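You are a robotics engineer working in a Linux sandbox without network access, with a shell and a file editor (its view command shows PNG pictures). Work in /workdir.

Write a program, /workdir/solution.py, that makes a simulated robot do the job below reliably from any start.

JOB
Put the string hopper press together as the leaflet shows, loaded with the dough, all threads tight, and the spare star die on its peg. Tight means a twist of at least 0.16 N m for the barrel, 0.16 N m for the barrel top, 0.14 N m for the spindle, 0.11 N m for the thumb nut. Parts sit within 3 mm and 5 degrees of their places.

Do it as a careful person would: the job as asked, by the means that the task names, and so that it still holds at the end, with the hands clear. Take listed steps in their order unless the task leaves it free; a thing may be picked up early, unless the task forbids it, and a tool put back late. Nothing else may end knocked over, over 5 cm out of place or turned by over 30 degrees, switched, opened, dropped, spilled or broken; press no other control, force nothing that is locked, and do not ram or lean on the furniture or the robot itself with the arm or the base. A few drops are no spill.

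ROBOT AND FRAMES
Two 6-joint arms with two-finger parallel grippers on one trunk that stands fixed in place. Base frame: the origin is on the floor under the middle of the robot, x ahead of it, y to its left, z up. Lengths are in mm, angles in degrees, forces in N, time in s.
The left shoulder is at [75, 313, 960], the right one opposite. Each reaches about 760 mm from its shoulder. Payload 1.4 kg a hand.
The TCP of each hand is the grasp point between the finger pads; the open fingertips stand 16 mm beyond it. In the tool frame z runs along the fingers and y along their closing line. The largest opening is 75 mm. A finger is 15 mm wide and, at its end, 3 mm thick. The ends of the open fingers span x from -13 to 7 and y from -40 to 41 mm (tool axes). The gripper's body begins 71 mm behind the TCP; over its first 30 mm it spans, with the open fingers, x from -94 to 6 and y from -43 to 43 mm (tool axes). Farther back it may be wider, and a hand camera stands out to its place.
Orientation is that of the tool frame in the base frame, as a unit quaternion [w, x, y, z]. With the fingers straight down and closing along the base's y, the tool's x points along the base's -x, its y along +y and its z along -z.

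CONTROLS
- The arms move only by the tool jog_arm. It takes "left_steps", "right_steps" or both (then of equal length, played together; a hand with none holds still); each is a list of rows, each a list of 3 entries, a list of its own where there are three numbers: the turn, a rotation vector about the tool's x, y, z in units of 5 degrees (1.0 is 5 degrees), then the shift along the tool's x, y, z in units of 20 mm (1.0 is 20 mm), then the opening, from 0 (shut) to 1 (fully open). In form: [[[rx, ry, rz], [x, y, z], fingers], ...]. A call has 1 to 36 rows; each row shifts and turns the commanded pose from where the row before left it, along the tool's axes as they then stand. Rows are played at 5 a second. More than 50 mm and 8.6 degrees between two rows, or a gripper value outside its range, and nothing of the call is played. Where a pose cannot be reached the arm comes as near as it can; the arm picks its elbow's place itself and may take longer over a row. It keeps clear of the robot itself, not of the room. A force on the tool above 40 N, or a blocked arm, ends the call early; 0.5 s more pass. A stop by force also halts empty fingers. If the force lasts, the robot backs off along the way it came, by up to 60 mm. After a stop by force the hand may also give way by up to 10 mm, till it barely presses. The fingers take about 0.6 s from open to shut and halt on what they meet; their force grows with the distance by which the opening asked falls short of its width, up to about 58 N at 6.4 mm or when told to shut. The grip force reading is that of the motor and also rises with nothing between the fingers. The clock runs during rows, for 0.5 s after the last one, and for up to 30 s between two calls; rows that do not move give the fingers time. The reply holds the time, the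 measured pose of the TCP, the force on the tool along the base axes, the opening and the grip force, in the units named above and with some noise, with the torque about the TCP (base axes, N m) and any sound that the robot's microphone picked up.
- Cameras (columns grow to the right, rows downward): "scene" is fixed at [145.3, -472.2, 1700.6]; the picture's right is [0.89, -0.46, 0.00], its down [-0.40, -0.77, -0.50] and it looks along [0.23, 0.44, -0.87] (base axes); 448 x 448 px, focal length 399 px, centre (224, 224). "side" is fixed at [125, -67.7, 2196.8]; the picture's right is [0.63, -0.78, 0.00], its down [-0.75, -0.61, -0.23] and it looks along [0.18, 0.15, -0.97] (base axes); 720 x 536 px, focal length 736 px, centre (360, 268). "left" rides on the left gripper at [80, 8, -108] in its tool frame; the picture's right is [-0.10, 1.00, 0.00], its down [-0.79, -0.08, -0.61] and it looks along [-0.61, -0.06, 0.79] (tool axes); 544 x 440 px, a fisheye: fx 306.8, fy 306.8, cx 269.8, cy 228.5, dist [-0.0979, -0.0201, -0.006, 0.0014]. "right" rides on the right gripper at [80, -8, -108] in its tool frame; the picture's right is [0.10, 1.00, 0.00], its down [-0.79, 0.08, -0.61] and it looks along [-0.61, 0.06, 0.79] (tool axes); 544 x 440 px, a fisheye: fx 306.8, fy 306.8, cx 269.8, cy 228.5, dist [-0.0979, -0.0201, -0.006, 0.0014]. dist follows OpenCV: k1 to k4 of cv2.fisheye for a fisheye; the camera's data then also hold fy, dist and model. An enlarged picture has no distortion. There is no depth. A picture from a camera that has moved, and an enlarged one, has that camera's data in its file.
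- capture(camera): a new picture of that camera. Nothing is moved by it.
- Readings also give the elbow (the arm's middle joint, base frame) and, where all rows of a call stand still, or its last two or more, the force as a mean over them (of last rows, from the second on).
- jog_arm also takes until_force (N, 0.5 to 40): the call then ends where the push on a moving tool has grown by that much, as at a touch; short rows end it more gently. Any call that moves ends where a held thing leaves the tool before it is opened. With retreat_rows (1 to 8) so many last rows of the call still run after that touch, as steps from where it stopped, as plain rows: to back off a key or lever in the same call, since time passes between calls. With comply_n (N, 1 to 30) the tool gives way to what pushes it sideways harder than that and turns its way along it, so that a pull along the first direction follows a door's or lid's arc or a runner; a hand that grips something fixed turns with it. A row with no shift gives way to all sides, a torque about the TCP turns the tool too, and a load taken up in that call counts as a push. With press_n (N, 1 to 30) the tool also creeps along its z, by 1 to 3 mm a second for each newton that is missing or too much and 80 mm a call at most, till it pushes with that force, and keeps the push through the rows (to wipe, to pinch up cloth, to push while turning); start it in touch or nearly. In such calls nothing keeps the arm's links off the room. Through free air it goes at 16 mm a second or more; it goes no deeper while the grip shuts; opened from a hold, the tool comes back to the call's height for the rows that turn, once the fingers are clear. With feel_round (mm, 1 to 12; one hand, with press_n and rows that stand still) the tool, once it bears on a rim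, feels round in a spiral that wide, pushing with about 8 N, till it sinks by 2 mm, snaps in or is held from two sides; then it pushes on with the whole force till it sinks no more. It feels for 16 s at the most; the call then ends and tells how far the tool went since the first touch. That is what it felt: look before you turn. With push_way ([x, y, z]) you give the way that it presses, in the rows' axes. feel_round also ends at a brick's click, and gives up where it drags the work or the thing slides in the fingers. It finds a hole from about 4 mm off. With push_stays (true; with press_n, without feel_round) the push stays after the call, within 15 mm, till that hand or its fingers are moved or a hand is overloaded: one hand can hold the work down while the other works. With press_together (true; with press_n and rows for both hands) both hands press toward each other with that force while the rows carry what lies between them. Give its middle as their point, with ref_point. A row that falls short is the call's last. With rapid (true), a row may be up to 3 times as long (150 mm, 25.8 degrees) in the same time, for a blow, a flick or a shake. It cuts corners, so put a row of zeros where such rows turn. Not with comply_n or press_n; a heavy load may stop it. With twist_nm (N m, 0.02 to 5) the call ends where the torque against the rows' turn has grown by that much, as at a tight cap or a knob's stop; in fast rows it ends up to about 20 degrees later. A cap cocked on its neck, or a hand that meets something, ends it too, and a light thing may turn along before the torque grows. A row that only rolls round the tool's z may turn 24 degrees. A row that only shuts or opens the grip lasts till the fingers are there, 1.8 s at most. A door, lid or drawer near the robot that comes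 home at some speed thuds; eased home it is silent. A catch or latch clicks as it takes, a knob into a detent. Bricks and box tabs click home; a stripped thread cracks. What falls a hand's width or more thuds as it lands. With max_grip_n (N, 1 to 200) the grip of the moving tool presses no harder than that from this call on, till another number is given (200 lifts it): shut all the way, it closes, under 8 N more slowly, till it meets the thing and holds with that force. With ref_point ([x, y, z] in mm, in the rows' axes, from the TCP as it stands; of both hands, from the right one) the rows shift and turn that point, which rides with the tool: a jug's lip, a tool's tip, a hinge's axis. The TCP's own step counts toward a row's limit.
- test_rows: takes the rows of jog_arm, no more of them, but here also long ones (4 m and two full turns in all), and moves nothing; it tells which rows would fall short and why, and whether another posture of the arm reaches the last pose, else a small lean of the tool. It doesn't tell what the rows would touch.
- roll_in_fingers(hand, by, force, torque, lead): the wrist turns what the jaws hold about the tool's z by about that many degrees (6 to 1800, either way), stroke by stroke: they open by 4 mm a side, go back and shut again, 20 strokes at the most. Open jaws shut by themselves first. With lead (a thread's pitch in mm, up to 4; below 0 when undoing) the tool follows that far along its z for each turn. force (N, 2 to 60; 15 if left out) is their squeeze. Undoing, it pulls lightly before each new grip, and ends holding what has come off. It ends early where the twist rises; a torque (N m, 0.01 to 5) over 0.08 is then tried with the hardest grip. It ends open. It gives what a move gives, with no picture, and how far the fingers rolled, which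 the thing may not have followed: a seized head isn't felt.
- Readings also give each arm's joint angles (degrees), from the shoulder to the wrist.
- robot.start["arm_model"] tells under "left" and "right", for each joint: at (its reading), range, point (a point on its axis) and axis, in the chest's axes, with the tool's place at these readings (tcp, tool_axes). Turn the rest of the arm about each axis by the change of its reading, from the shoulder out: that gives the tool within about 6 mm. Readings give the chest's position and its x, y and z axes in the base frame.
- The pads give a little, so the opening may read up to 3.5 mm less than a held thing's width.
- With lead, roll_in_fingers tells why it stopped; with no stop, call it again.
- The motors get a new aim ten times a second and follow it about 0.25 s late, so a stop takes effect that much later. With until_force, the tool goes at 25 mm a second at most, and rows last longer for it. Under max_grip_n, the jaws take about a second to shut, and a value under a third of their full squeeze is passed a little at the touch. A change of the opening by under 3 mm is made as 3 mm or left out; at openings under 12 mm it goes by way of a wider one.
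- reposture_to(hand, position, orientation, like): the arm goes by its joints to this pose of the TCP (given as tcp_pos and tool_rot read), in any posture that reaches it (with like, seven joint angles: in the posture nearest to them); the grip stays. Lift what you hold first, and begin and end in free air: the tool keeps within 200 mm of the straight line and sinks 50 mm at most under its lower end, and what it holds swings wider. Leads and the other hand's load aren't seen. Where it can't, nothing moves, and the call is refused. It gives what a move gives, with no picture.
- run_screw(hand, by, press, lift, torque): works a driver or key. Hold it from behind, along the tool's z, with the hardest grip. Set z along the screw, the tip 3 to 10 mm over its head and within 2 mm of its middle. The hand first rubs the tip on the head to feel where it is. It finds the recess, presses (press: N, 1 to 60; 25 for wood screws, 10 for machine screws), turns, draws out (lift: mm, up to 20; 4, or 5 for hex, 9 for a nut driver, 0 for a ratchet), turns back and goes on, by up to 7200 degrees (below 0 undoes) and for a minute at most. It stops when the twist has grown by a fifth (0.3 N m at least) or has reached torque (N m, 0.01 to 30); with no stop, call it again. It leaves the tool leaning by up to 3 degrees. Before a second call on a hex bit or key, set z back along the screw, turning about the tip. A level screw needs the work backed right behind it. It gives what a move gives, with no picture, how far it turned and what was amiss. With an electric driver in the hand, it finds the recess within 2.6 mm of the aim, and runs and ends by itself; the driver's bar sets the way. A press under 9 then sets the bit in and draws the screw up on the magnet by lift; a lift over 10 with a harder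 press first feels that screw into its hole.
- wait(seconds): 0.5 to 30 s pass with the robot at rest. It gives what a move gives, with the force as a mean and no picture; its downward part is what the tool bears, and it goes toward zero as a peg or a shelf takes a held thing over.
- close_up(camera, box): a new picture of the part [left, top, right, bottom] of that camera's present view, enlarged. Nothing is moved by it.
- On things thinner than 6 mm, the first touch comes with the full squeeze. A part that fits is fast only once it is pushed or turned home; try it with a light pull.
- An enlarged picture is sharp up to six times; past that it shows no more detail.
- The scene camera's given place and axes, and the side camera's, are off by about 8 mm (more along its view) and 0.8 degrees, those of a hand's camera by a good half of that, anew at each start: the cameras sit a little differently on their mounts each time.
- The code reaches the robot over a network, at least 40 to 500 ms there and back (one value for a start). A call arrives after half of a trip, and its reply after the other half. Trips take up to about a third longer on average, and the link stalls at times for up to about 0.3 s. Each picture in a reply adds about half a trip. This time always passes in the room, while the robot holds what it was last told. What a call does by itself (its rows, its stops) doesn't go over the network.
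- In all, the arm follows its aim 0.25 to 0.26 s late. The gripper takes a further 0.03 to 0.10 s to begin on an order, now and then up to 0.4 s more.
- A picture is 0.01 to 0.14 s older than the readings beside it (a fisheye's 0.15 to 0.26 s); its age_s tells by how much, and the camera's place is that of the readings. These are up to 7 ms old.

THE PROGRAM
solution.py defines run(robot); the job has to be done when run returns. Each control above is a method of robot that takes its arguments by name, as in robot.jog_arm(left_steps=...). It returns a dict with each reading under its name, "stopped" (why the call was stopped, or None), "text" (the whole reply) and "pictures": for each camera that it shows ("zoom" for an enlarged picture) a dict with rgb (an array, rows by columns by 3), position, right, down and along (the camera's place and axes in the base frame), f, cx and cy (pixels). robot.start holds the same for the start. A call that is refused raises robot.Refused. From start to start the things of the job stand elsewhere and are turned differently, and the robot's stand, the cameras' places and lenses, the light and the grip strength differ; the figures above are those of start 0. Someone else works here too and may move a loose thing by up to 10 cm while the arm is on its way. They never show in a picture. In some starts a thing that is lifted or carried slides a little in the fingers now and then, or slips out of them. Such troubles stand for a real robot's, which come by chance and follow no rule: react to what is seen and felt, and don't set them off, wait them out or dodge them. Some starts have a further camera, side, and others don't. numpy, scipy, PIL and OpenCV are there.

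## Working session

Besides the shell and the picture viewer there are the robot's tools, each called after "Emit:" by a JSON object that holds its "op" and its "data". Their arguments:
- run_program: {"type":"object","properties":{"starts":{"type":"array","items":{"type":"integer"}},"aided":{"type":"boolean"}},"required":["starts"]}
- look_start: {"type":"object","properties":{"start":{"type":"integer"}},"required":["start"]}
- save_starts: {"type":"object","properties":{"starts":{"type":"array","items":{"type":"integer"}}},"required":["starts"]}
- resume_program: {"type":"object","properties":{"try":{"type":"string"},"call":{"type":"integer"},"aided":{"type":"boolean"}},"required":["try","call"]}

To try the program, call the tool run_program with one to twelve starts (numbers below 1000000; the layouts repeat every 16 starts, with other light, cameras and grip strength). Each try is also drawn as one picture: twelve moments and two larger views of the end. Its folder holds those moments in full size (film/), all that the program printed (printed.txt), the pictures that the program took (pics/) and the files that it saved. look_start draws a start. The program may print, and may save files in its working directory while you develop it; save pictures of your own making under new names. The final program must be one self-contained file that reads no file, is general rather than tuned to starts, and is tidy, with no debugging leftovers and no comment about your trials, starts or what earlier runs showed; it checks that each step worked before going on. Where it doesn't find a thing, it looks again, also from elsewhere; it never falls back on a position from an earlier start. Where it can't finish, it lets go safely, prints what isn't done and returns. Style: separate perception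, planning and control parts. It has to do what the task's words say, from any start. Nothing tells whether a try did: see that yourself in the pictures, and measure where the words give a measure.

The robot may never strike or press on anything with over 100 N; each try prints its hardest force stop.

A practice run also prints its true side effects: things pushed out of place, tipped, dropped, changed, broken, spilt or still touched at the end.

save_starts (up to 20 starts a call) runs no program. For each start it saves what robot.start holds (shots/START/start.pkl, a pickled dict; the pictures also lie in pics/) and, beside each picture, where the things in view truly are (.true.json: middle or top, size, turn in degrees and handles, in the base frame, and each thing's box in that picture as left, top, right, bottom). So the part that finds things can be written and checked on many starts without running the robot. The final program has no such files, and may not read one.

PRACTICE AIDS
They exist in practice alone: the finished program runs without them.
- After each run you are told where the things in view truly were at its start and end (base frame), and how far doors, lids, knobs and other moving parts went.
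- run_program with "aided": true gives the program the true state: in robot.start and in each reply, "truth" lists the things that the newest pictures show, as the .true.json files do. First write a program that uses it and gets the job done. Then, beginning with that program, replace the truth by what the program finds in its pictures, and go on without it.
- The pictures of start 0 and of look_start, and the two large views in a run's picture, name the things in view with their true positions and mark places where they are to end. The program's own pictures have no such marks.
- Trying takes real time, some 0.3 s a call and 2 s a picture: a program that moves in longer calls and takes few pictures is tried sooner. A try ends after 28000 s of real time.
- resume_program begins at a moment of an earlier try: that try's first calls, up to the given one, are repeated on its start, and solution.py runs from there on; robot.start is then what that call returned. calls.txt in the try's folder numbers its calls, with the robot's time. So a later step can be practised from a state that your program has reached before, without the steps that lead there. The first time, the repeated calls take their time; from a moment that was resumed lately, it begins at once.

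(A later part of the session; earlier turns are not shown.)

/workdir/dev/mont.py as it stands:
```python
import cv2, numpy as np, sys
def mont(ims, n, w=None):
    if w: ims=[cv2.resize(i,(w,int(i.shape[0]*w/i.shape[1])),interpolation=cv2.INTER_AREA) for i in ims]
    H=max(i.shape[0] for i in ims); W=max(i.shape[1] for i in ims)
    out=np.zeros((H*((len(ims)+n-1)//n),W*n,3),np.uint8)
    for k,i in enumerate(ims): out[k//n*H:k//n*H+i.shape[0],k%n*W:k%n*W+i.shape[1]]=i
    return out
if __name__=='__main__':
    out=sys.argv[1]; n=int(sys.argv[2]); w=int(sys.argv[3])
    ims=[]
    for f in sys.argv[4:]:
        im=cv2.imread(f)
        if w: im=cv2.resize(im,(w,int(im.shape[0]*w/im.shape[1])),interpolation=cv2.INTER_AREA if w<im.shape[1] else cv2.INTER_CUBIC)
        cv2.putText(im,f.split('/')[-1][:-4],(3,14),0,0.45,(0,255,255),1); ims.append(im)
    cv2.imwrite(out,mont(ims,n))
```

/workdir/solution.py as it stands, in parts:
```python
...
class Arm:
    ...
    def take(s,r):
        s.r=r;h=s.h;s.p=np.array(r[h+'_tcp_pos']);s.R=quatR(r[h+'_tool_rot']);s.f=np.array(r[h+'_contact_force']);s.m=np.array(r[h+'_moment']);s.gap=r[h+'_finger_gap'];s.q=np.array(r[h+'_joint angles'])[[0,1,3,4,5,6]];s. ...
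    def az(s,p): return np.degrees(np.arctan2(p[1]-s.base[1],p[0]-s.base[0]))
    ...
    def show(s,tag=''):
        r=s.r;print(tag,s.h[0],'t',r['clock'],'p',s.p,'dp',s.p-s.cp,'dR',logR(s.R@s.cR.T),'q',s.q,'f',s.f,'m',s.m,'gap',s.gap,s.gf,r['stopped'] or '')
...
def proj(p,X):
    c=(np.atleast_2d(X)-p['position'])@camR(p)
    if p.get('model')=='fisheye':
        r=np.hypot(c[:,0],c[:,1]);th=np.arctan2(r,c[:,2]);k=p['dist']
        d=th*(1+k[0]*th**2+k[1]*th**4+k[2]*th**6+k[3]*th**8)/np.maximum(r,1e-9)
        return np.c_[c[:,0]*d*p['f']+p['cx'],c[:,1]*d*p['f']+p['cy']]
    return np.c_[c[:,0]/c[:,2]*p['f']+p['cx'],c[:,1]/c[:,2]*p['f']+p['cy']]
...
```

```bash
mkdir -p /workdir/src; cd /workdir
cat > src/10_geometry.py <<'EOF'


# ======================================================================
# Geometry
# ======================================================================

UP = np.array([0.0, 0.0, 1.0])


def unit(v):
    v = np.asarray(v, float)
    return v / np.maximum(np.linalg.norm(v, axis=-1, keepdims=True), 1e-12)


def norm(v):
    return float(np.linalg.norm(v))


def wrap(angle, period=360.0):
    return (angle + period / 2) % period - period / 2


def rotation(vector):
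    """Rotation matrix of a rotation vector in degrees."""
    return cv2.Rodrigues(np.radians(np.asarray(vector, float)))[0]


def rotation_vector(matrix):
    return Rotation.from_matrix(matrix[:3, :3]).as_rotvec(degrees=True)


def pose(position=(0, 0, 0), turn=(0, 0, 0)):
    """4 x 4 pose from a position and a rotation matrix or vector."""
    turn = np.asarray(turn, float)
    result = np.eye(4)
    result[:3, :3] = turn if turn.ndim == 2 else rotation(turn)
    result[:3, 3] = position
    return result


def upright(x, y, z, yaw=0.0):
    return pose((x, y, z), (0, 0, yaw))


def inverse(frame):
    return pose(-frame[:3, :3].T @ frame[:3, 3], frame[:3, :3].T)


def apply(frame, points):
    return np.asarray(points, float) @ frame[:3, :3].T + frame[:3, 3]


def shifted(frame, shift):
    return pose(frame[:3, 3] + shift, frame[:3, :3])


def turned(frame, turn, pivot):
    """The frame turned by a rotation vector (base axes) about a point."""
    matrix = rotation(turn)
    return pose(pivot + matrix @ (frame[:3, 3] - pivot), matrix @ frame[:3, :3])


def nudged(frame, twist):
    """The frame shifted by twist[:3] and turned by twist[3:] about its origin."""
    return pose(frame[:3, 3] + twist[:3], rotation(twist[3:]) @ frame[:3, :3])


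def difference(frame, reference):
    """The twist for which nudged(reference, twist) is the frame."""
    return np.r_[frame[:3, 3] - reference[:3, 3],
                 rotation_vector(frame[:3, :3] @ reference[:3, :3].T)]


def yaw_of(frame):
    return np.degrees(np.arctan2(frame[1, 0], frame[0, 0]))


def lean_of(frame):
    """Rotation vector that takes the vertical to the frame's z axis."""
    axis = np.cross(UP, frame[:3, 2])
    return unit(axis) * np.degrees(np.arctan2(norm(axis), frame[2, 2]))


def heading(angle):
    return np.array([np.cos(np.radians(angle)), np.sin(np.radians(angle)), 0.0])


def bearing(vector):
    return np.degrees(np.arctan2(vector[1], vector[0]))


def spaced(length, step):
    count = max(1, int(round(length / step)))
    return (np.arange(count) + 0.5) / count


class Turned:
    """A solid of revolution; its profile (r, z) runs counter-clockwise round the material."""

    def __init__(self, profile, frame=None, plain=()):
        self.profile = np.array(profile, float)
        self.frame = np.eye(4) if frame is None else frame
        self.back = inverse(self.frame)
        self.rims = [p for i, p in enumerate(self.profile) if p[0] > 0 and i not in plain]
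        self.walls = [(a, b) for a, b in zip(self.profile, np.roll(self.profile, -1, 0))
                      if a[0] + b[0] > 0]

    def edges(self, eye, step):
        """Points and tangents of the rims and of the outline as seen from the eye."""
        eye = apply(self.back, eye)
        points, tangents = [np.zeros((0, 3))], [np.zeros((0, 3))]
        for r, z in self.rims:
            angle = 2 * np.pi * spaced(2 * np.pi * r, min(step, r))
            cos, sin = np.cos(angle), np.sin(angle)
            points.append(np.c_[r * cos, r * sin, np.full_like(cos, z)])
            tangents.append(np.c_[-sin, cos, 0 * cos])
        for (r0, z0), (r1, z1) in self.walls:
            if z1 - z0 < step:
                continue
            cosine = (r0 + (r0 - r1) * (z0 - eye[2]) / (z1 - z0)) / max(norm(eye[:2]), 1e-6)
            for side in (-1, 1) if abs(cosine) < 1 else ():
                out = heading(bearing(eye) + side * np.degrees(np.arccos(cosine)))
                a, b = out * r0 + UP * z0, out * r1 + UP * z1
                points.append(a + np.outer(spaced(norm(b - a), step), b - a))
                tangents.append(np.tile(unit(b - a), (len(points[-1]), 1)))
        return apply(self.frame, np.vstack(points)), np.vstack(tangents) @ self.frame[:3, :3].T

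    def hides(self, points, eye):
        """Which of the points have this solid between them and the eye."""
        p = apply(self.back, points)
        sight = apply(self.back, eye) - p
        reach = np.linalg.norm(sight, axis=1)
        d = sight / reach[:, None]
        d[np.abs(d[:, 2]) < 1e-9, 2] = 1e-9
        hidden = np.zeros(len(p), bool)
        for (r0, z0), (r1, z1) in self.walls:
            if abs(z1 - z0) < 1e-6:
                t = (z0 - p[:, 2]) / d[:, 2]
                r = np.hypot(p[:, 0] + t * d[:, 0], p[:, 1] + t * d[:, 1])
                hidden |= (t > 0.3) & (t < reach) & (r > min(r0, r1)) & (r < max(r0, r1) - 0.01)
                continue
            slope = (r1 - r0) / (z1 - z0)
            r = r0 - 0.02 * np.sign(z1 - z0) + slope * (p[:, 2] - z0)
            a = d[:, 0] ** 2 + d[:, 1] ** 2 - (slope * d[:, 2]) ** 2 + 1e-12
            b = p[:, 0] * d[:, 0] + p[:, 1] * d[:, 1] - r * slope * d[:, 2]
            square = b * b - a * (p[:, 0] ** 2 + p[:, 1] ** 2 - r * r)
            for sign in (-1, 1):
                t = (-b + sign * np.sqrt(np.maximum(square, 0))) / a
                z = p[:, 2] + t * d[:, 2]
                hidden |= ((square > 0) & (t > 0.3) & (t < reach)
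                           & (z > min(z0, z1)) & (z < max(z0, z1)))
        return hidden


class Block:
    """The convex hull of some corners. Its edges are its outline and its sharp creases."""

    def __init__(self, corners, crease=40.0):
        self.corners = np.array(corners, float)
        hull = ConvexHull(self.corners)
        self.planes = hull.equations
        pairs = [(f, g, np.delete(hull.simplices[f], k))
                 for f, row in enumerate(hull.neighbors) for k, g in enumerate(row) if g > f]
        self.faces = np.array([pair[:2] for pair in pairs])
        self.ends = self.corners[np.array([pair[2] for pair in pairs])]
        normals = self.planes[self.faces, :3]
        self.sharp = (normals[:, 0] * normals[:, 1]).sum(1) < np.cos(np.radians(crease))

    def edges(self, eye, step):
        facing = (self.planes @ np.r_[eye, 1] > 0)[self.faces].sum(1)
        points, tangents = [np.zeros((0, 3))], [np.zeros((0, 3))]
        for a, b in self.ends[(facing == 1) | ((facing == 2) & self.sharp)]:
            if norm(b - a) > 0.4 * step:
                points.append(a + np.outer(spaced(norm(b - a), step), b - a))
                tangents.append(np.tile(unit(b - a), (len(points[-1]), 1)))
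        return np.vstack(points), np.vstack(tangents)

    def hides(self, points, eye, margin=-0.05):
        start = points @ self.planes[:, :3].T + self.planes[:, 3] - margin
        rate = self.planes @ np.r_[eye, 1] - margin - start
        t = -start / np.where(np.abs(rate) < 1e-9, 1e-9, rate)
        enter = np.where(rate < 0, t, 0).max(1)
        leave = np.where(rate >= 0, t, 1).min(1)
        return enter < leave


class Lines:
    """Edges that belong to no solid of their own: a closed line through some corners."""

    def __init__(self, corners):
        self.corners = np.array(corners, float)

    def edges(self, eye, step):
        pairs = list(zip(self.corners, np.roll(self.corners, -1, 0)))
        points = [a + np.outer(spaced(norm(b - a), step), b - a) for a, b in pairs]
        tangents = [np.tile(unit(b - a), (len(p), 1)) for (a, b), p in zip(pairs, points)]
        return np.vstack(points), np.vstack(tangents)

    def hides(self, points, eye):
        return np.zeros(len(points), bool)


def rod(a, b, radius):
    a, b = np.array(a, float), np.array(b, float)
    z = unit(b - a)
    x = unit(np.cross(z, [0.3, 1.0, 0.1]))
    profile = [(0, 0), (radius, 0), (radius, norm(b - a)), (0, norm(b - a))]
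    return Turned(profile, pose(a, np.c_[x, np.cross(z, x), z]), plain=(1, 2))


def slab(x, y, z, length, width, radius, pieces=6):
    """Corners of a level rectangle with rounded corners."""
    corners = []
    for quarter, (sx, sy) in enumerate(((1, 1), (-1, 1), (-1, -1), (1, -1))):
        centre = np.array([x + sx * (length / 2 - radius), y + sy * (width / 2 - radius), z])
        angles = np.linspace(0, 90, pieces + 1) if radius else [0]
        corners += [centre + radius * heading(90 * quarter + a) for a in angles]
    return corners
EOF
cat > src/00_head.py <<'EOF'
"""Puts the string hopper press together as its leaflet shows."""

import cv2
import numpy as np
from scipy.spatial import ConvexHull
from scipy.spatial.transform import Rotation
EOF
cat > src/30_fit.py <<'EOF'


# ======================================================================
# Perception: pictures, and fitting models to their edges
# ======================================================================

class Body:
    """Something rigid whose pose is estimated: a part, or a hand with its camera."""

    def __init__(self, shapes, frame, spread=None):
        self.shapes = shapes
        self.pose = frame.copy()
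        self.spread = spread
        self.prior = frame.copy()

    def expect(self, frame, spread):
        """Sets the pose believed before a fit, with its spread (mm and degrees; None: known)."""
        self.pose, self.prior, self.spread = frame.copy(), frame.copy(), spread
        return self

    @property
    def position(self):
        return self.pose[:3, 3]


class View:
    """A picture from a camera that rides on a body."""

    def __init__(self, picture, carrier=None, mount=None):
        self.rgb = picture["rgb"]
        self.height, self.width = self.rgb.shape[:2]
        self.f = float(picture["f"])
        self.centre = np.array([picture["cx"], picture["cy"]], float) - PIXEL_MIDDLE
        self.dist = np.array(picture["dist"], float) if "dist" in picture else None
        self.carrier = carrier or Body([], camera_pose(picture))
        self.mount = np.eye(4) if mount is None else mount
        self.smoothed = {}

    @property
    def pose(self):
        return self.carrier.pose @ self.mount

    @property
    def eye(self):
        return self.pose[:3, 3]

    def bend(self, angle):
        k1, k2, k3, k4 = self.dist
        square = angle * angle
        return angle * (1 + square * (k1 + square * (k2 + square * (k3 + square * k4))))

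    def project(self, points):
        """Pixels of points in the base frame; far outside the picture for those not in sight."""
        local = apply(inverse(self.pose), np.atleast_2d(points))
        radial = np.maximum(np.hypot(local[:, 0], local[:, 1]), 1e-9)
        angle = np.arctan2(radial, local[:, 2])
        limited = np.minimum(angle, FIELD_ANGLE)
        spread = np.tan(limited) if self.dist is None else self.bend(limited)
        spread = np.where(angle > FIELD_ANGLE, 20.0, spread)
        return self.centre + local[:, :2] * (self.f * spread / radial)[:, None]

    def rays(self, pixels):
        flat = (np.atleast_2d(pixels) - self.centre) / self.f
        if self.dist is not None:
            radial = np.maximum(np.linalg.norm(flat, axis=1), 1e-9)
            angles = np.linspace(0, FIELD_ANGLE, 200)
            flat = flat * (np.tan(np.interp(radial, self.bend(angles), angles)) / radial)[:, None]
        return unit(np.c_[flat, np.ones(len(flat))]) @ self.pose[:3, :3].T

    def on_level(self, pixels, z):
        """Where the sight lines through these pixels meet the height z."""
        rays = self.rays(pixels)
        return self.eye + rays * ((z - self.eye[2]) / np.minimum(rays[:, 2], -1e-6))[:, None]

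    def inside(self, pixels, margin=2):
        return ((pixels >= margin) & (pixels <= (self.width - 1 - margin,
                                                 self.height - 1 - margin))).all(-1)

    def scale(self, point):
        """Pixels for a millimetre at this point."""
        return self.f / norm(point - self.eye)

    def sample(self, pixels, blur=0.8):
        """Colours at these pixels, with the dark tones stretched."""
        if blur not in self.smoothed:
            tones = 100 * np.log(self.rgb.astype(np.float32) + 60)
            self.smoothed[blur] = cv2.GaussianBlur(tones, (0, 0), blur)
        return pick_pixels(self.smoothed[blur], pixels)


def camera_pose(picture):
    axes = np.array([picture["right"], picture["down"], picture["along"]], float).T
    return pose(picture["position"], Rotation.from_matrix(axes).as_matrix())


def pick_pixels(image, pixels):
    flat = np.asarray(pixels, np.float32).reshape(-1, 2)
    padded = np.resize(flat, (-(-len(flat) // 512), 512, 2))
    values = cv2.remap(image, padded, None, cv2.INTER_LINEAR, borderMode=cv2.BORDER_REPLICATE)
    return values.reshape(padded.shape[0] * 512, -1)[:len(flat)].reshape(*pixels.shape[:-1], -1)


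def hidden(points, eye, bodies):
    result = np.zeros(len(points), bool)
    for body in bodies:
        back = inverse(body.pose)
        local, local_eye = apply(back, points), apply(back, eye)
        for shape in body.shapes:
            if not result.all():
                result[~result] = shape.hides(local[~result], local_eye)
    return result


class Outline:
    """The edges of one body that one view should show."""

    def __init__(self, view, body, obstacles, spacing=5.0):
        self.view, self.body = view, body
        eye = apply(inverse(body.pose), view.eye)
        step = max(spacing / view.scale(body.position), 0.5)
        parts = [shape.edges(eye, step) for shape in body.shapes]
        self.points = np.vstack([part[0] for part in parts])
        self.tangents = np.vstack([part[1] for part in parts])
        self.keep(view.inside(self.place()[1], 4))
        self.keep(~hidden(self.place()[0], view.eye, [body, *obstacles]))

    def keep(self, chosen):
        self.points, self.tangents = self.points[chosen], self.tangents[chosen]

    def __len__(self):
        return len(self.points)

    def place(self):
        """The edge points in the base frame, their pixels, and the edges' normals there."""
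        points = apply(self.body.pose, self.points)
        pixels = self.view.project(points)
        ahead = self.view.project(points + 0.1 * self.tangents @ self.body.pose[:3, :3].T)
        along = unit(ahead - pixels)
        return points, pixels, np.c_[-along[:, 1], along[:, 0]]

    def contrast(self, pixels, normals, blur):
        """How strongly the picture changes across the edges at these pixels, from 0 to 1."""
        along = normals[..., ::-1] * (1, -1) * 1.5 * blur
        change = sum(self.view.sample(pixels + 0.7 * blur * normals + k * along, blur)
                     - self.view.sample(pixels - 0.7 * blur * normals + k * along, blur)
                     for k in (-1, 1))
        strength = np.linalg.norm(change, axis=-1) / 2
        return strength / (strength + EDGE_CONTRAST) * self.view.inside(pixels)

    def offsets(self, reach):
        """For each point, the way along its normal to the likeliest edge, and its worth."""
        _, pixels, normals = self.place()
        blur = 0.8 if reach < 5 else 1.4 if reach < 10 else 2.4
        steps = np.arange(-np.ceil(reach / blur * 1.6), np.ceil(reach / blur * 1.6) + 1) * blur / 1.6
        strength = self.contrast(pixels[:, None] + steps[:, None] * normals[:, None],
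                                 normals[:, None], blur)
        before, middle, after = strength[:, :-2], strength[:, 1:-1], strength[:, 2:]
        peak = (middle >= before) & (middle > after) & (middle > FAINTEST_EDGE)
        way = steps[1:-1] + (blur / 3.2) * (before - after) / np.minimum(
            before - 2 * middle + after, -1e-6)
        merit = np.where(peak, middle * np.exp(-2.0 * (steps[1:-1] / reach) ** 2), 0)
        rows, best = np.arange(len(pixels)), merit.argmax(1)
        return way[rows, best] * peak[rows, best], (middle * peak)[rows, best]

    def support(self, reach=2.0):
        """The share of the edge points that have an edge of the picture close by."""
        if len(self) < 5:
            return 0.0
        way, worth = self.offsets(max(reach, 2.0) + 1)
        return float(np.mean((worth > 0) & (np.abs(way) < reach)))

    def best_shift(self, reach):
        """The shift in the picture, up to reach pixels, that suits the edges best."""
        _, pixels, normals = self.place()
        every = slice(None, None, max(1, len(pixels) // 150))
        shift, score = np.zeros(2), 0.0
        while len(pixels) > 4 and reach > 2:
            blur = 0.8 if reach < 12 else 1.4 if reach < 24 else 2.4
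            line = np.arange(-np.ceil(reach / blur / 1.5), np.ceil(reach / blur / 1.5) + 1) * blur * 1.5
            grid = shift + np.stack(np.meshgrid(line, line), -1).reshape(-1, 2)
            scores = self.contrast(pixels[every] + grid[:, None], normals[None, every], blur).mean(1)
            shift, score = grid[scores.argmax()], scores.max()
            reach = 0 if blur == 0.8 else 2.5 * blur
        return shift, score


def twist_rates(points, gradient, origin):
    """How pixel offsets with this gradient change with a twist about the origin."""
    return np.c_[gradient, np.radians(np.cross(points - origin, gradient))]


def fit(sights, obstacles=(), reaches=(8, 5, 3, 2, 2)):
    """Moves the uncertain bodies and cameras till the models lie on the pictures' edges.

    sights are pairs of a view and a body that it shows. Returns their outlines.
    """
    everything = list(dict.fromkeys([b for view, body in sights for b in (view.carrier, body)]))
    free = [body for body in everything if body.spread is not None]
    slot = {body: slice(6 * i, 6 * i + 6) for i, body in enumerate(free)}
    bodies = list(dict.fromkeys([*everything, *obstacles]))
    outlines = []
    for stage, reach in enumerate(reaches):
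        if stage in (0, len(reaches) - 2):
            outlines = [Outline(view, body, [b for b in bodies if b is not body])
                        for view, body in sights]
        matches = []
        for outline in (o for o in outlines if len(o) > 4):
            _, pixels, normals = outline.place()
            way, worth = outline.offsets(reach)
            matches.append((outline, pixels + way[:, None] * normals, normals, worth))
        for _ in range(3):
            matrix, vector = np.zeros((6 * len(free),) * 2), np.zeros(6 * len(free))
            for body in free:
                weight = information(body.spread)
                matrix[slot[body], slot[body]] += weight
                vector[slot[body]] += weight @ difference(body.prior, body.pose)
            for outline, found, normals, worth in matches:
                view, body = outline.view, outline.body
                points = apply(body.pose, outline.points)
                pixels = view.project(points)
                gradient = np.stack([((view.project(points + 0.05 * axis) - pixels) * normals).sum(1)
                                     for axis in np.eye(3)], 1) / 0.05
                miss = ((found - pixels) * normals).sum(1)
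                rates = np.zeros((len(points), len(vector)))
                if body in slot:
                    rates[:, slot[body]] += twist_rates(points, gradient, body.position)
                if view.carrier in slot:
                    rates[:, slot[view.carrier]] -= twist_rates(points, gradient,
                                                                view.carrier.position)
                weight = worth / (1 + (3 * miss / reach) ** 2) ** 2 / max(EDGE_NOISE, reach / 2) ** 2
                matrix += rates.T @ (rates * weight[:, None])
                vector += rates.T @ (miss * weight)
            change = np.linalg.solve(matrix, vector)
            for body in free:
                body.pose = nudged(body.pose, change[slot[body]])
    covariance = np.linalg.inv(matrix)
    for body in free:
        body.covariance = covariance[slot[body], slot[body]]
    return outlines


def information(spread):
    """The inverse covariance for six standard deviations or for a covariance matrix."""
    spread = np.asarray(spread, float)
    return np.linalg.inv(spread) if spread.ndim == 2 else np.diag(spread ** -2.0)


def slide_onto_edges(view, body, obstacles, reach, mover=None):
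    """Shifts the body (or the camera's carrier) across the line of sight onto its edges."""
    outline = Outline(view, body, obstacles)
    if len(outline) < 5:
        return 0.0
    shift, score = outline.best_shift(reach)
    middle = outline.place()[0].mean(0)
    ray = view.rays(view.project(middle) + shift)[0]
    way = view.eye + ray * norm(middle - view.eye) - middle
    mover = mover or body
    mover.pose = shifted(mover.pose, way if mover is body else -way)
    return score
EOF
cat > src/20_models.py <<'EOF'

PIXEL_MIDDLE = 0.5
FIELD_ANGLE = 1.25
EDGE_CONTRAST = 12.0
FAINTEST_EDGE = 0.2
EDGE_NOISE = 1.2
EOF
cat > dev/core.py <<'EOF'
import glob,os,sys,pickle,json,time
_d=os.path.dirname(os.path.abspath(__file__))
for _f in sorted(glob.glob(_d+'/../src/*.py')): exec(compile(open(_f).read(),_f,'exec'))
np.set_printoptions(precision=2,suppress=True,linewidth=170)
from mont import mont
def overlay(outlines,scale=2,flip=True,view=None):
    v=view or outlines[0].view
    im=cv2.resize(v.rgb[...,::-1],None,fx=scale,fy=scale,interpolation=cv2.INTER_CUBIC)
    for o in outlines:
        if o.view is not v or len(o)<1: continue
        _,px,n=o.place();way,w=o.offsets(3)
        for p,a,b in zip(px,way,w):
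            cv2.circle(im,tuple(np.round(((p+0.5)*scale-0.5)*16).astype(int)),int(16*0.9),(255,255,0) if b>0 and abs(a)<1.2 else (255,0,255),-1,cv2.LINE_AA,4)
    return im[::-1,::-1].copy() if flip else im
EOF
cat > dev/meas.py <<'EOF'
from core import *
# unwrap a side view onto the axial plane facing the camera, with a mm grid
L=pickle.load(open('runs/004_start0/log.pkl','rb'))
def axial(v,base,r,z0,z1,s):
    d=v.eye-base;d[2]=0;d=unit(d);side=np.cross(UP,d)
    rr,zz=np.meshgrid(np.arange(-r,r,1/s),np.arange(z1,z0,-1/s))
    P=base+rr[...,None]*side+zz[...,None]*UP
    im=pick_pixels(v.rgb,v.project(P.reshape(-1,3)).reshape(*rr.shape,2))[...,::-1].copy()
    im=(255*(im/255.)**0.7).astype(np.uint8)
    for z in range(int(z0),int(z1)):
        y=int((z1-z)*s);cv2.line(im,(0,y),(12 if z%5 else 24,y),(0,255,255),1)
        if z%5==0: cv2.putText(im,str(z),(26,y+4),0,0.4,(0,255,255),1)
    for x in range(-int(r),int(r)):
        u=int((x+r)*s);cv2.line(im,(u,0),(u,12 if x%5 else 24),(0,255,255),1)
        if x%5==0: cv2.putText(im,str(x),(u-6,36),0,0.4,(0,255,255),1)
    return im
EOF
cat > dev/shapefit.py <<'EOF'
from core import *
from scipy.optimize import least_squares
def shapefit(make,params,free,views,body,reaches=(6,4,3,2,2),obst=lambda v:[],verbose=True,sig=1.0):
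    """alternate pose fits with a joint Gauss-Newton on shape parameters; each view has its own carrier"""
    p0=dict(params)
    for reach in reaches:
        body.shapes=make(params)
        n=len(free);N=n+6*len(views);H=np.zeros((N,N));g=np.zeros(N);outs=[]
        for i,k in enumerate(free):H[i,i]+=sig**-2;g[i]+=(p0[k]-params[k])/sig**2
        for vi,v in enumerate(views):
            o=fit([(v,body)],obst(v),(reach,reach))[0];outs.append(o)
            pts,px,nr=o.place();way,w=o.offsets(reach)
            grad=np.stack([((v.project(pts+0.05*a)-px)*nr).sum(1) for a in np.eye(3)],1)/0.05
            J=np.zeros((len(pts),N));s=slice(n+6*vi,n+6*vi+6);J[:,s]=-twist_rates(pts,grad,v.carrier.position)
            eye=apply(inverse(body.pose),v.eye);step=max(5/v.scale(body.position),0.5)
            def allpts(P):
                return np.vstack([sh.edges(eye,step)[0] for sh in make(P)])
            from scipy.spatial import cKDTree
            for i,k in enumerate(free):
                P=dict(params);P[k]+=1e-4;B=allpts(P);d,j=cKDTree(B).query(o.points)
                dv=(B[j]-o.points)/1e-4*(d<1e-3)[:,None];J[:,i]=((dv@body.pose[:3,:3].T)*grad).sum(1)
            wt=w/(1+(3*way/reach)**2)**2/1.2**2
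            H+=J.T@(J*wt[:,None]);g+=J.T@(way*wt)
            W=information(v.carrier.spread);H[s,s]+=W;g[s]+=W@difference(v.carrier.prior,v.carrier.pose)
        d=np.linalg.solve(H,g);C=np.linalg.inv(H)
        for i,k in enumerate(free):params[k]+=d[i]
        for vi,v in enumerate(views):v.carrier.pose=nudged(v.carrier.pose,d[n+6*vi:n+6*vi+6])
    body.shapes=make(params)
    if verbose:
        print(' '.join(f'{k}={params[k]:.2f}({C[i,i]**.5:.2f})' for i,k in enumerate(free)))
        print('  support',np.array([o.support(1.2) for o in outs]))
    return [Outline(v,body,obst(v)) for v in views]
def handview(l,key='zoom',spread=(10,10,10,4,4,4)):
    h=l['h'];r=l['r'];q=r[h+'_tool_rot'];T=pose(r[h+'_tcp_pos'],Rotation.from_quat([*q[1:],q[0]]).as_matrix())
    c=Body([],T,spread);return View(l[key],c,inverse(T)@camera_pose(l[key]))
EOF
cat > dev/s1.py <<'EOF'
from shapefit import *
from meas import axial,L
def stand(P):
    g=type('o',(),P)
    sh=[Block(slab(-g.cx,0,0,184,136,g.cr)+slab(-g.cx,0,g.ph-g.pc,184,136,g.cr)+slab(-g.cx,0,g.ph,184-2*g.pc,136-2*g.pc,g.cr-g.pc),crease=60),
      Turned([(g.bi,g.f0),(g.fr,g.f0),(g.fr,g.f1),(g.ro,g.f1),(g.ro,82-g.rc),(g.ro-g.rc,82),(g.ri,82),(g.ri,g.seat),(g.bi,g.seat),(g.bi,g.f1)]),
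      Turned([(0,g.ph),(g.pr,g.ph),(g.pr,g.pz),(g.gr,g.pz),(g.gr,g.gz),(g.tr,g.tz),(0,g.tz)],pose((-g.px,0,0)))]
    for a in (0,120,240):
        h=heading(a);sh+=[rod(h*g.lr+UP*(g.ph+6),h*g.lr+UP*(g.lz-4),g.lw),rod(h*(g.lr+(g.l2-g.lr)*.15)+UP*(g.lz+(g.l2z-g.lz)*.15),h*g.l2+UP*g.l2z,g.lw),Turned([(0,g.ph),(g.fo,g.ph),(g.ft,g.fz),(0,g.fz)],pose(h*g.lr))]
    return sh
P=dict(cx=25.4,cr=30,ph=10,pc=1,bi=20,f0=60,fr=36,f1=70,ro=26.7,rc=0.8,ri=24,seat=79.5,pr=13,pz=18,gr=2.5,gz=28,tr=1.2,tz=30,px=89,lr=57,lz=42,lw=4.5,l2=37,l2z=62,fo=8,ft=5.5,fz=15)
if __name__=='__main__':
    b=Body(stand(P),upright(520,114,720,172)@pose((25.4,0,0)))
    V=[handview(l) for l in L[:8]]
    for v in V:
        print(slide_onto_edges(v,b,[],40,v.carrier));fit([(v,b)],reaches=(16,10,6,4))
    outs=shapefit(stand,P,list(P),V[:7],b,(10,10,8,8,6,6,4,4,3,3,2,2),sig=2)
    for v in V: print(difference(v.carrier.pose,v.carrier.prior))
    cv2.imwrite('dev/m.png',mont([overlay([outs[i]],1.6) for i in (2,3,4,5)],2))
EOF
PYTHONPATH=dev python3 dev/s1.py
```

```text
Traceback (most recent call last):
  File "/workdir/dev/s1.py", line 1, in <module>
    from shapefit import *
  File "/workdir/dev/shapefit.py", line 1, in <module>
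    from core import *
  File "/workdir/dev/core.py", line 3, in <module>
    for _f in sorted(glob.glob(_d+'/../src/*.py')): exec(compile(open(_f).read(),_f,'exec'))
                                                    ~~~~^^^^^^^^^^^^^^^^^^^^^^^^^^^^^^^^^^^^
  File "/workdir/dev/../src/00_head.py", line 3, in <module>
    import cv2
ModuleNotFoundError: No module named 'cv2'
```

View /workdir/dev/m.png

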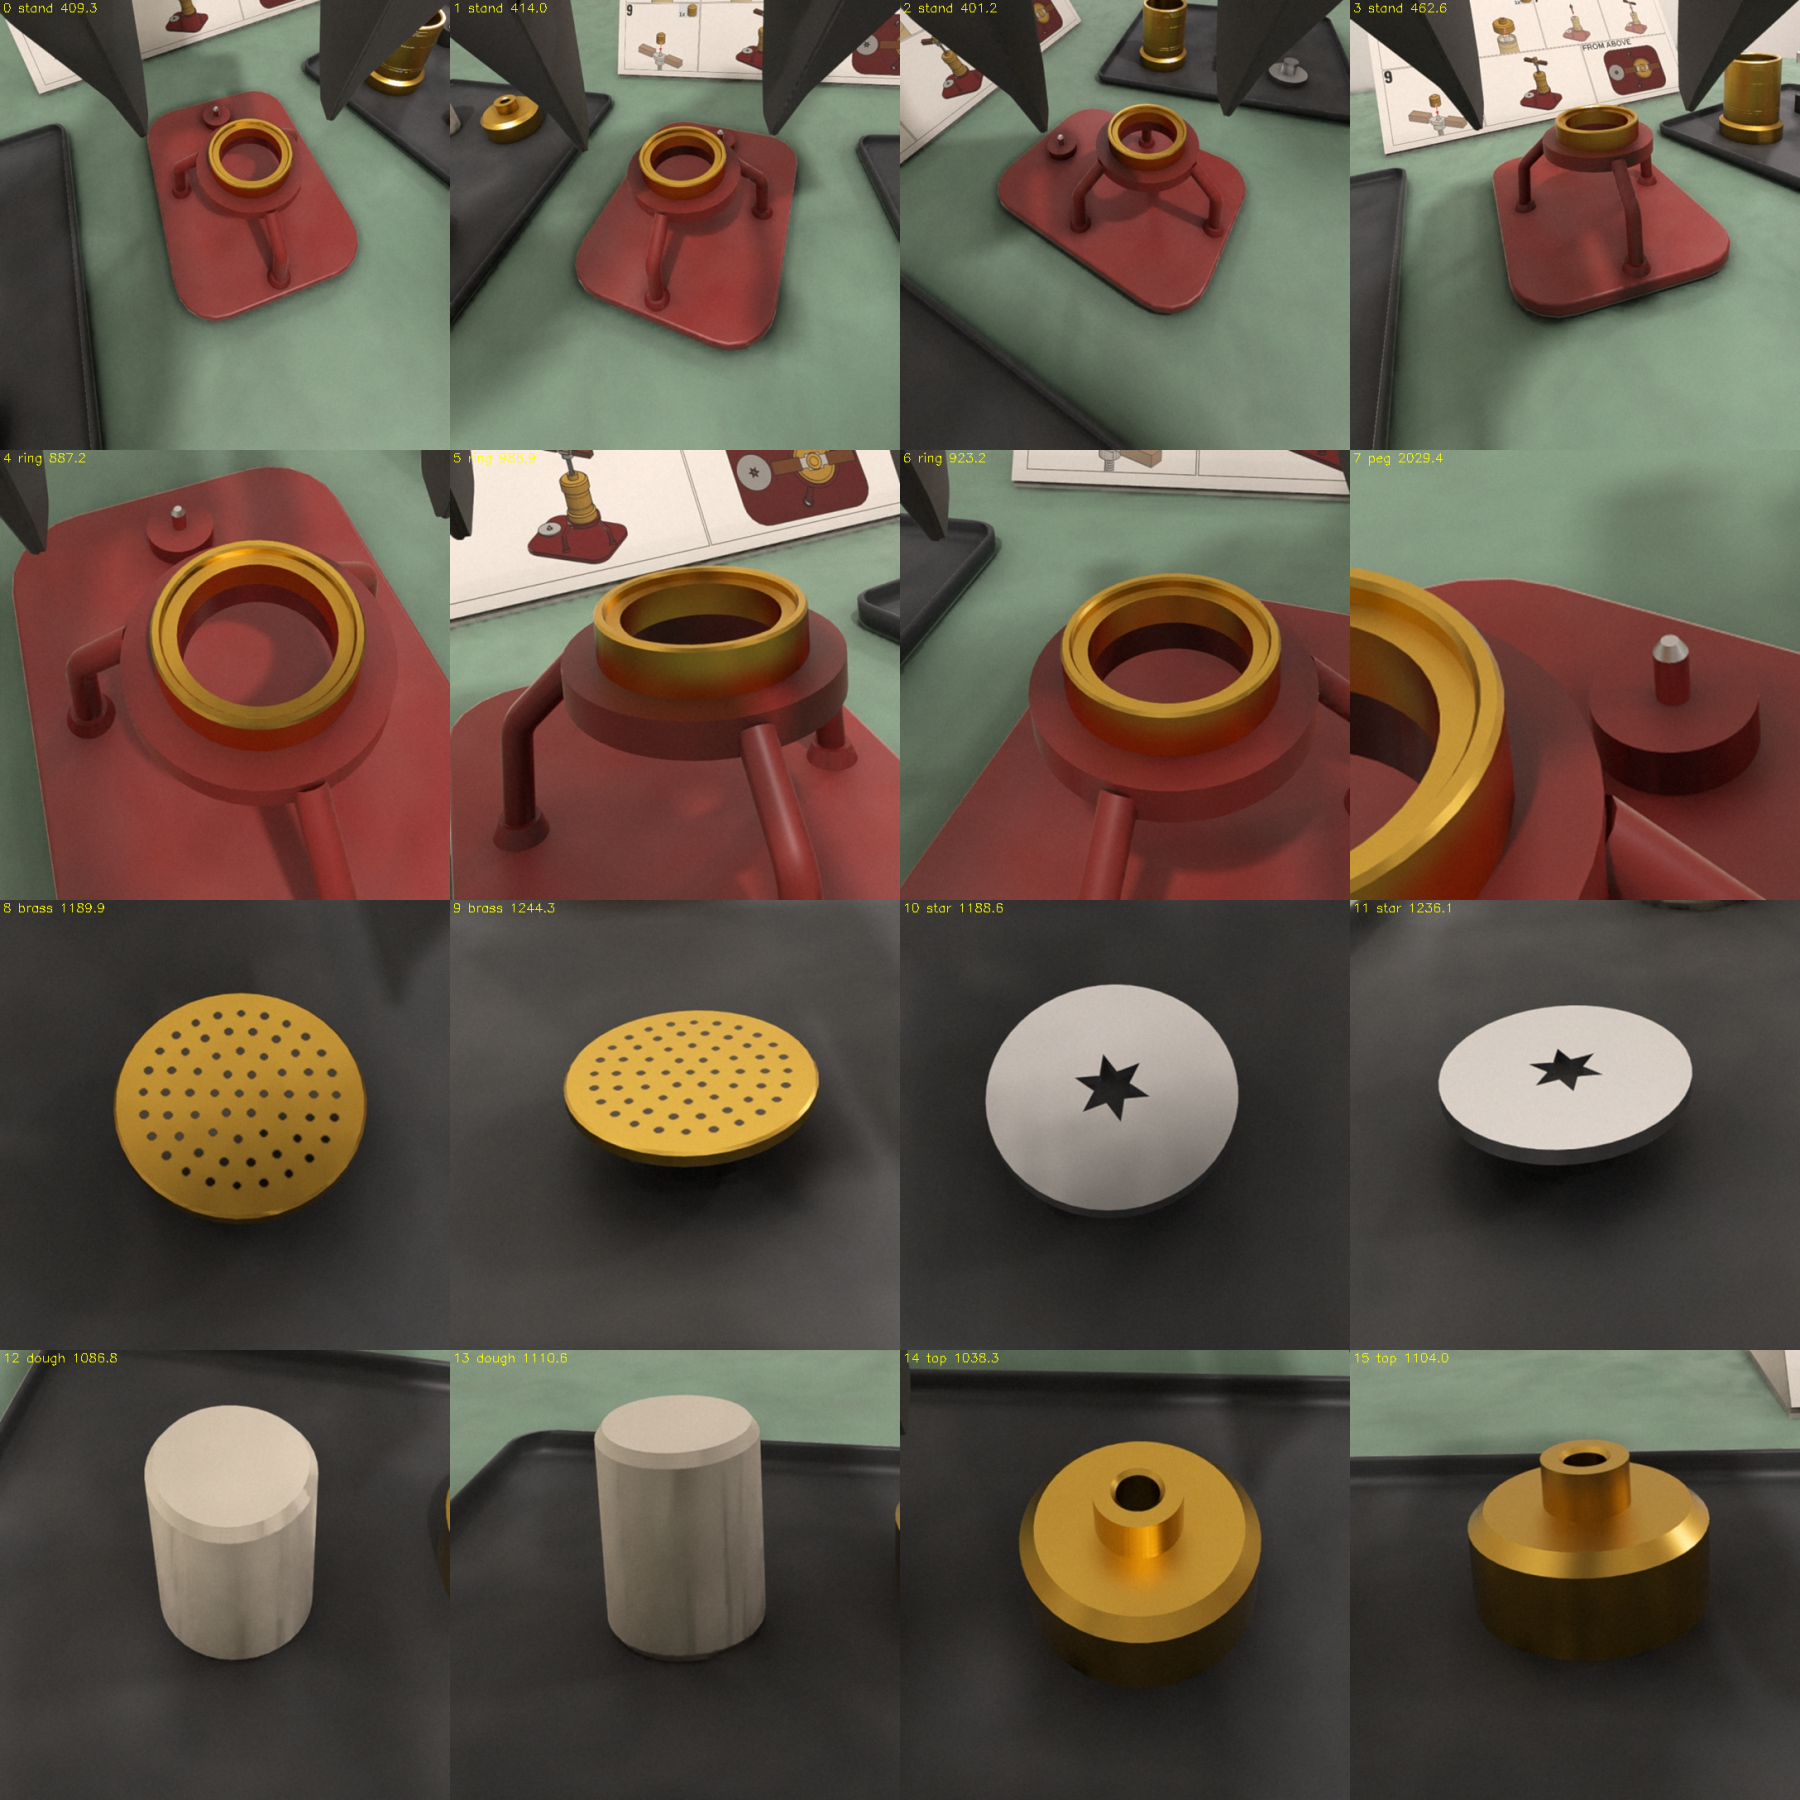

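```bash
cd /workdir; time python3 dev/s1.py
```

```text
0.4155183
0.37425888
0.39417413
0.47750062
0.27398223
0.3446302
0.19871764
0.16532177
cx=24.97(0.15) cr=29.92(0.27) ph=12.37(0.13) pc=1.40(0.18) bi=20.45(0.03) f0=61.78(0.05) fr=36.14(0.04) f1=70.77(0.03) ro=27.10(0.03) rc=-0.01(0.02) ri=24.21(0.03) seat=79.84(0.03) pr=13.08(0.11) pz=20.08(0.33) gr=2.61(0.12) gz=27.96(0.43) tr=1.48(0.18) tz=30.31(0.41) px=89.51(0.28) lr=56.23(0.08) lz=43.25(0.23) lw=4.21(0.03) l2=37.32(1.41) l2z=62.31(1.42) fo=7.94(0.06) ft=4.30(0.13) fz=17.43(0.20)
  support [0.82 0.89 0.83 0.84 0.91 0.87 0.86]
[ 3.99  6.02 -0.91  2.22  0.97  2.17]
[ 3.7   9.14 -1.58  2.37  0.42  2.21]
[ 1.57  1.67 -0.3   2.15  1.81  2.12]
[ 3.36  6.59 -3.28  0.88  1.47  2.57]
[ 3.75  5.69 -0.59  2.42  0.99  2.29]
[ 2.6   4.49 -3.04  0.87  1.57  2.53]
[ 3.44  9.14 -0.52  1.94  0.4   2.39]
[-6.77 -1.06  5.28  1.2   0.41  0.91]
real	0m17.908s
user	0m25.668s
sys	0m0.471s
```

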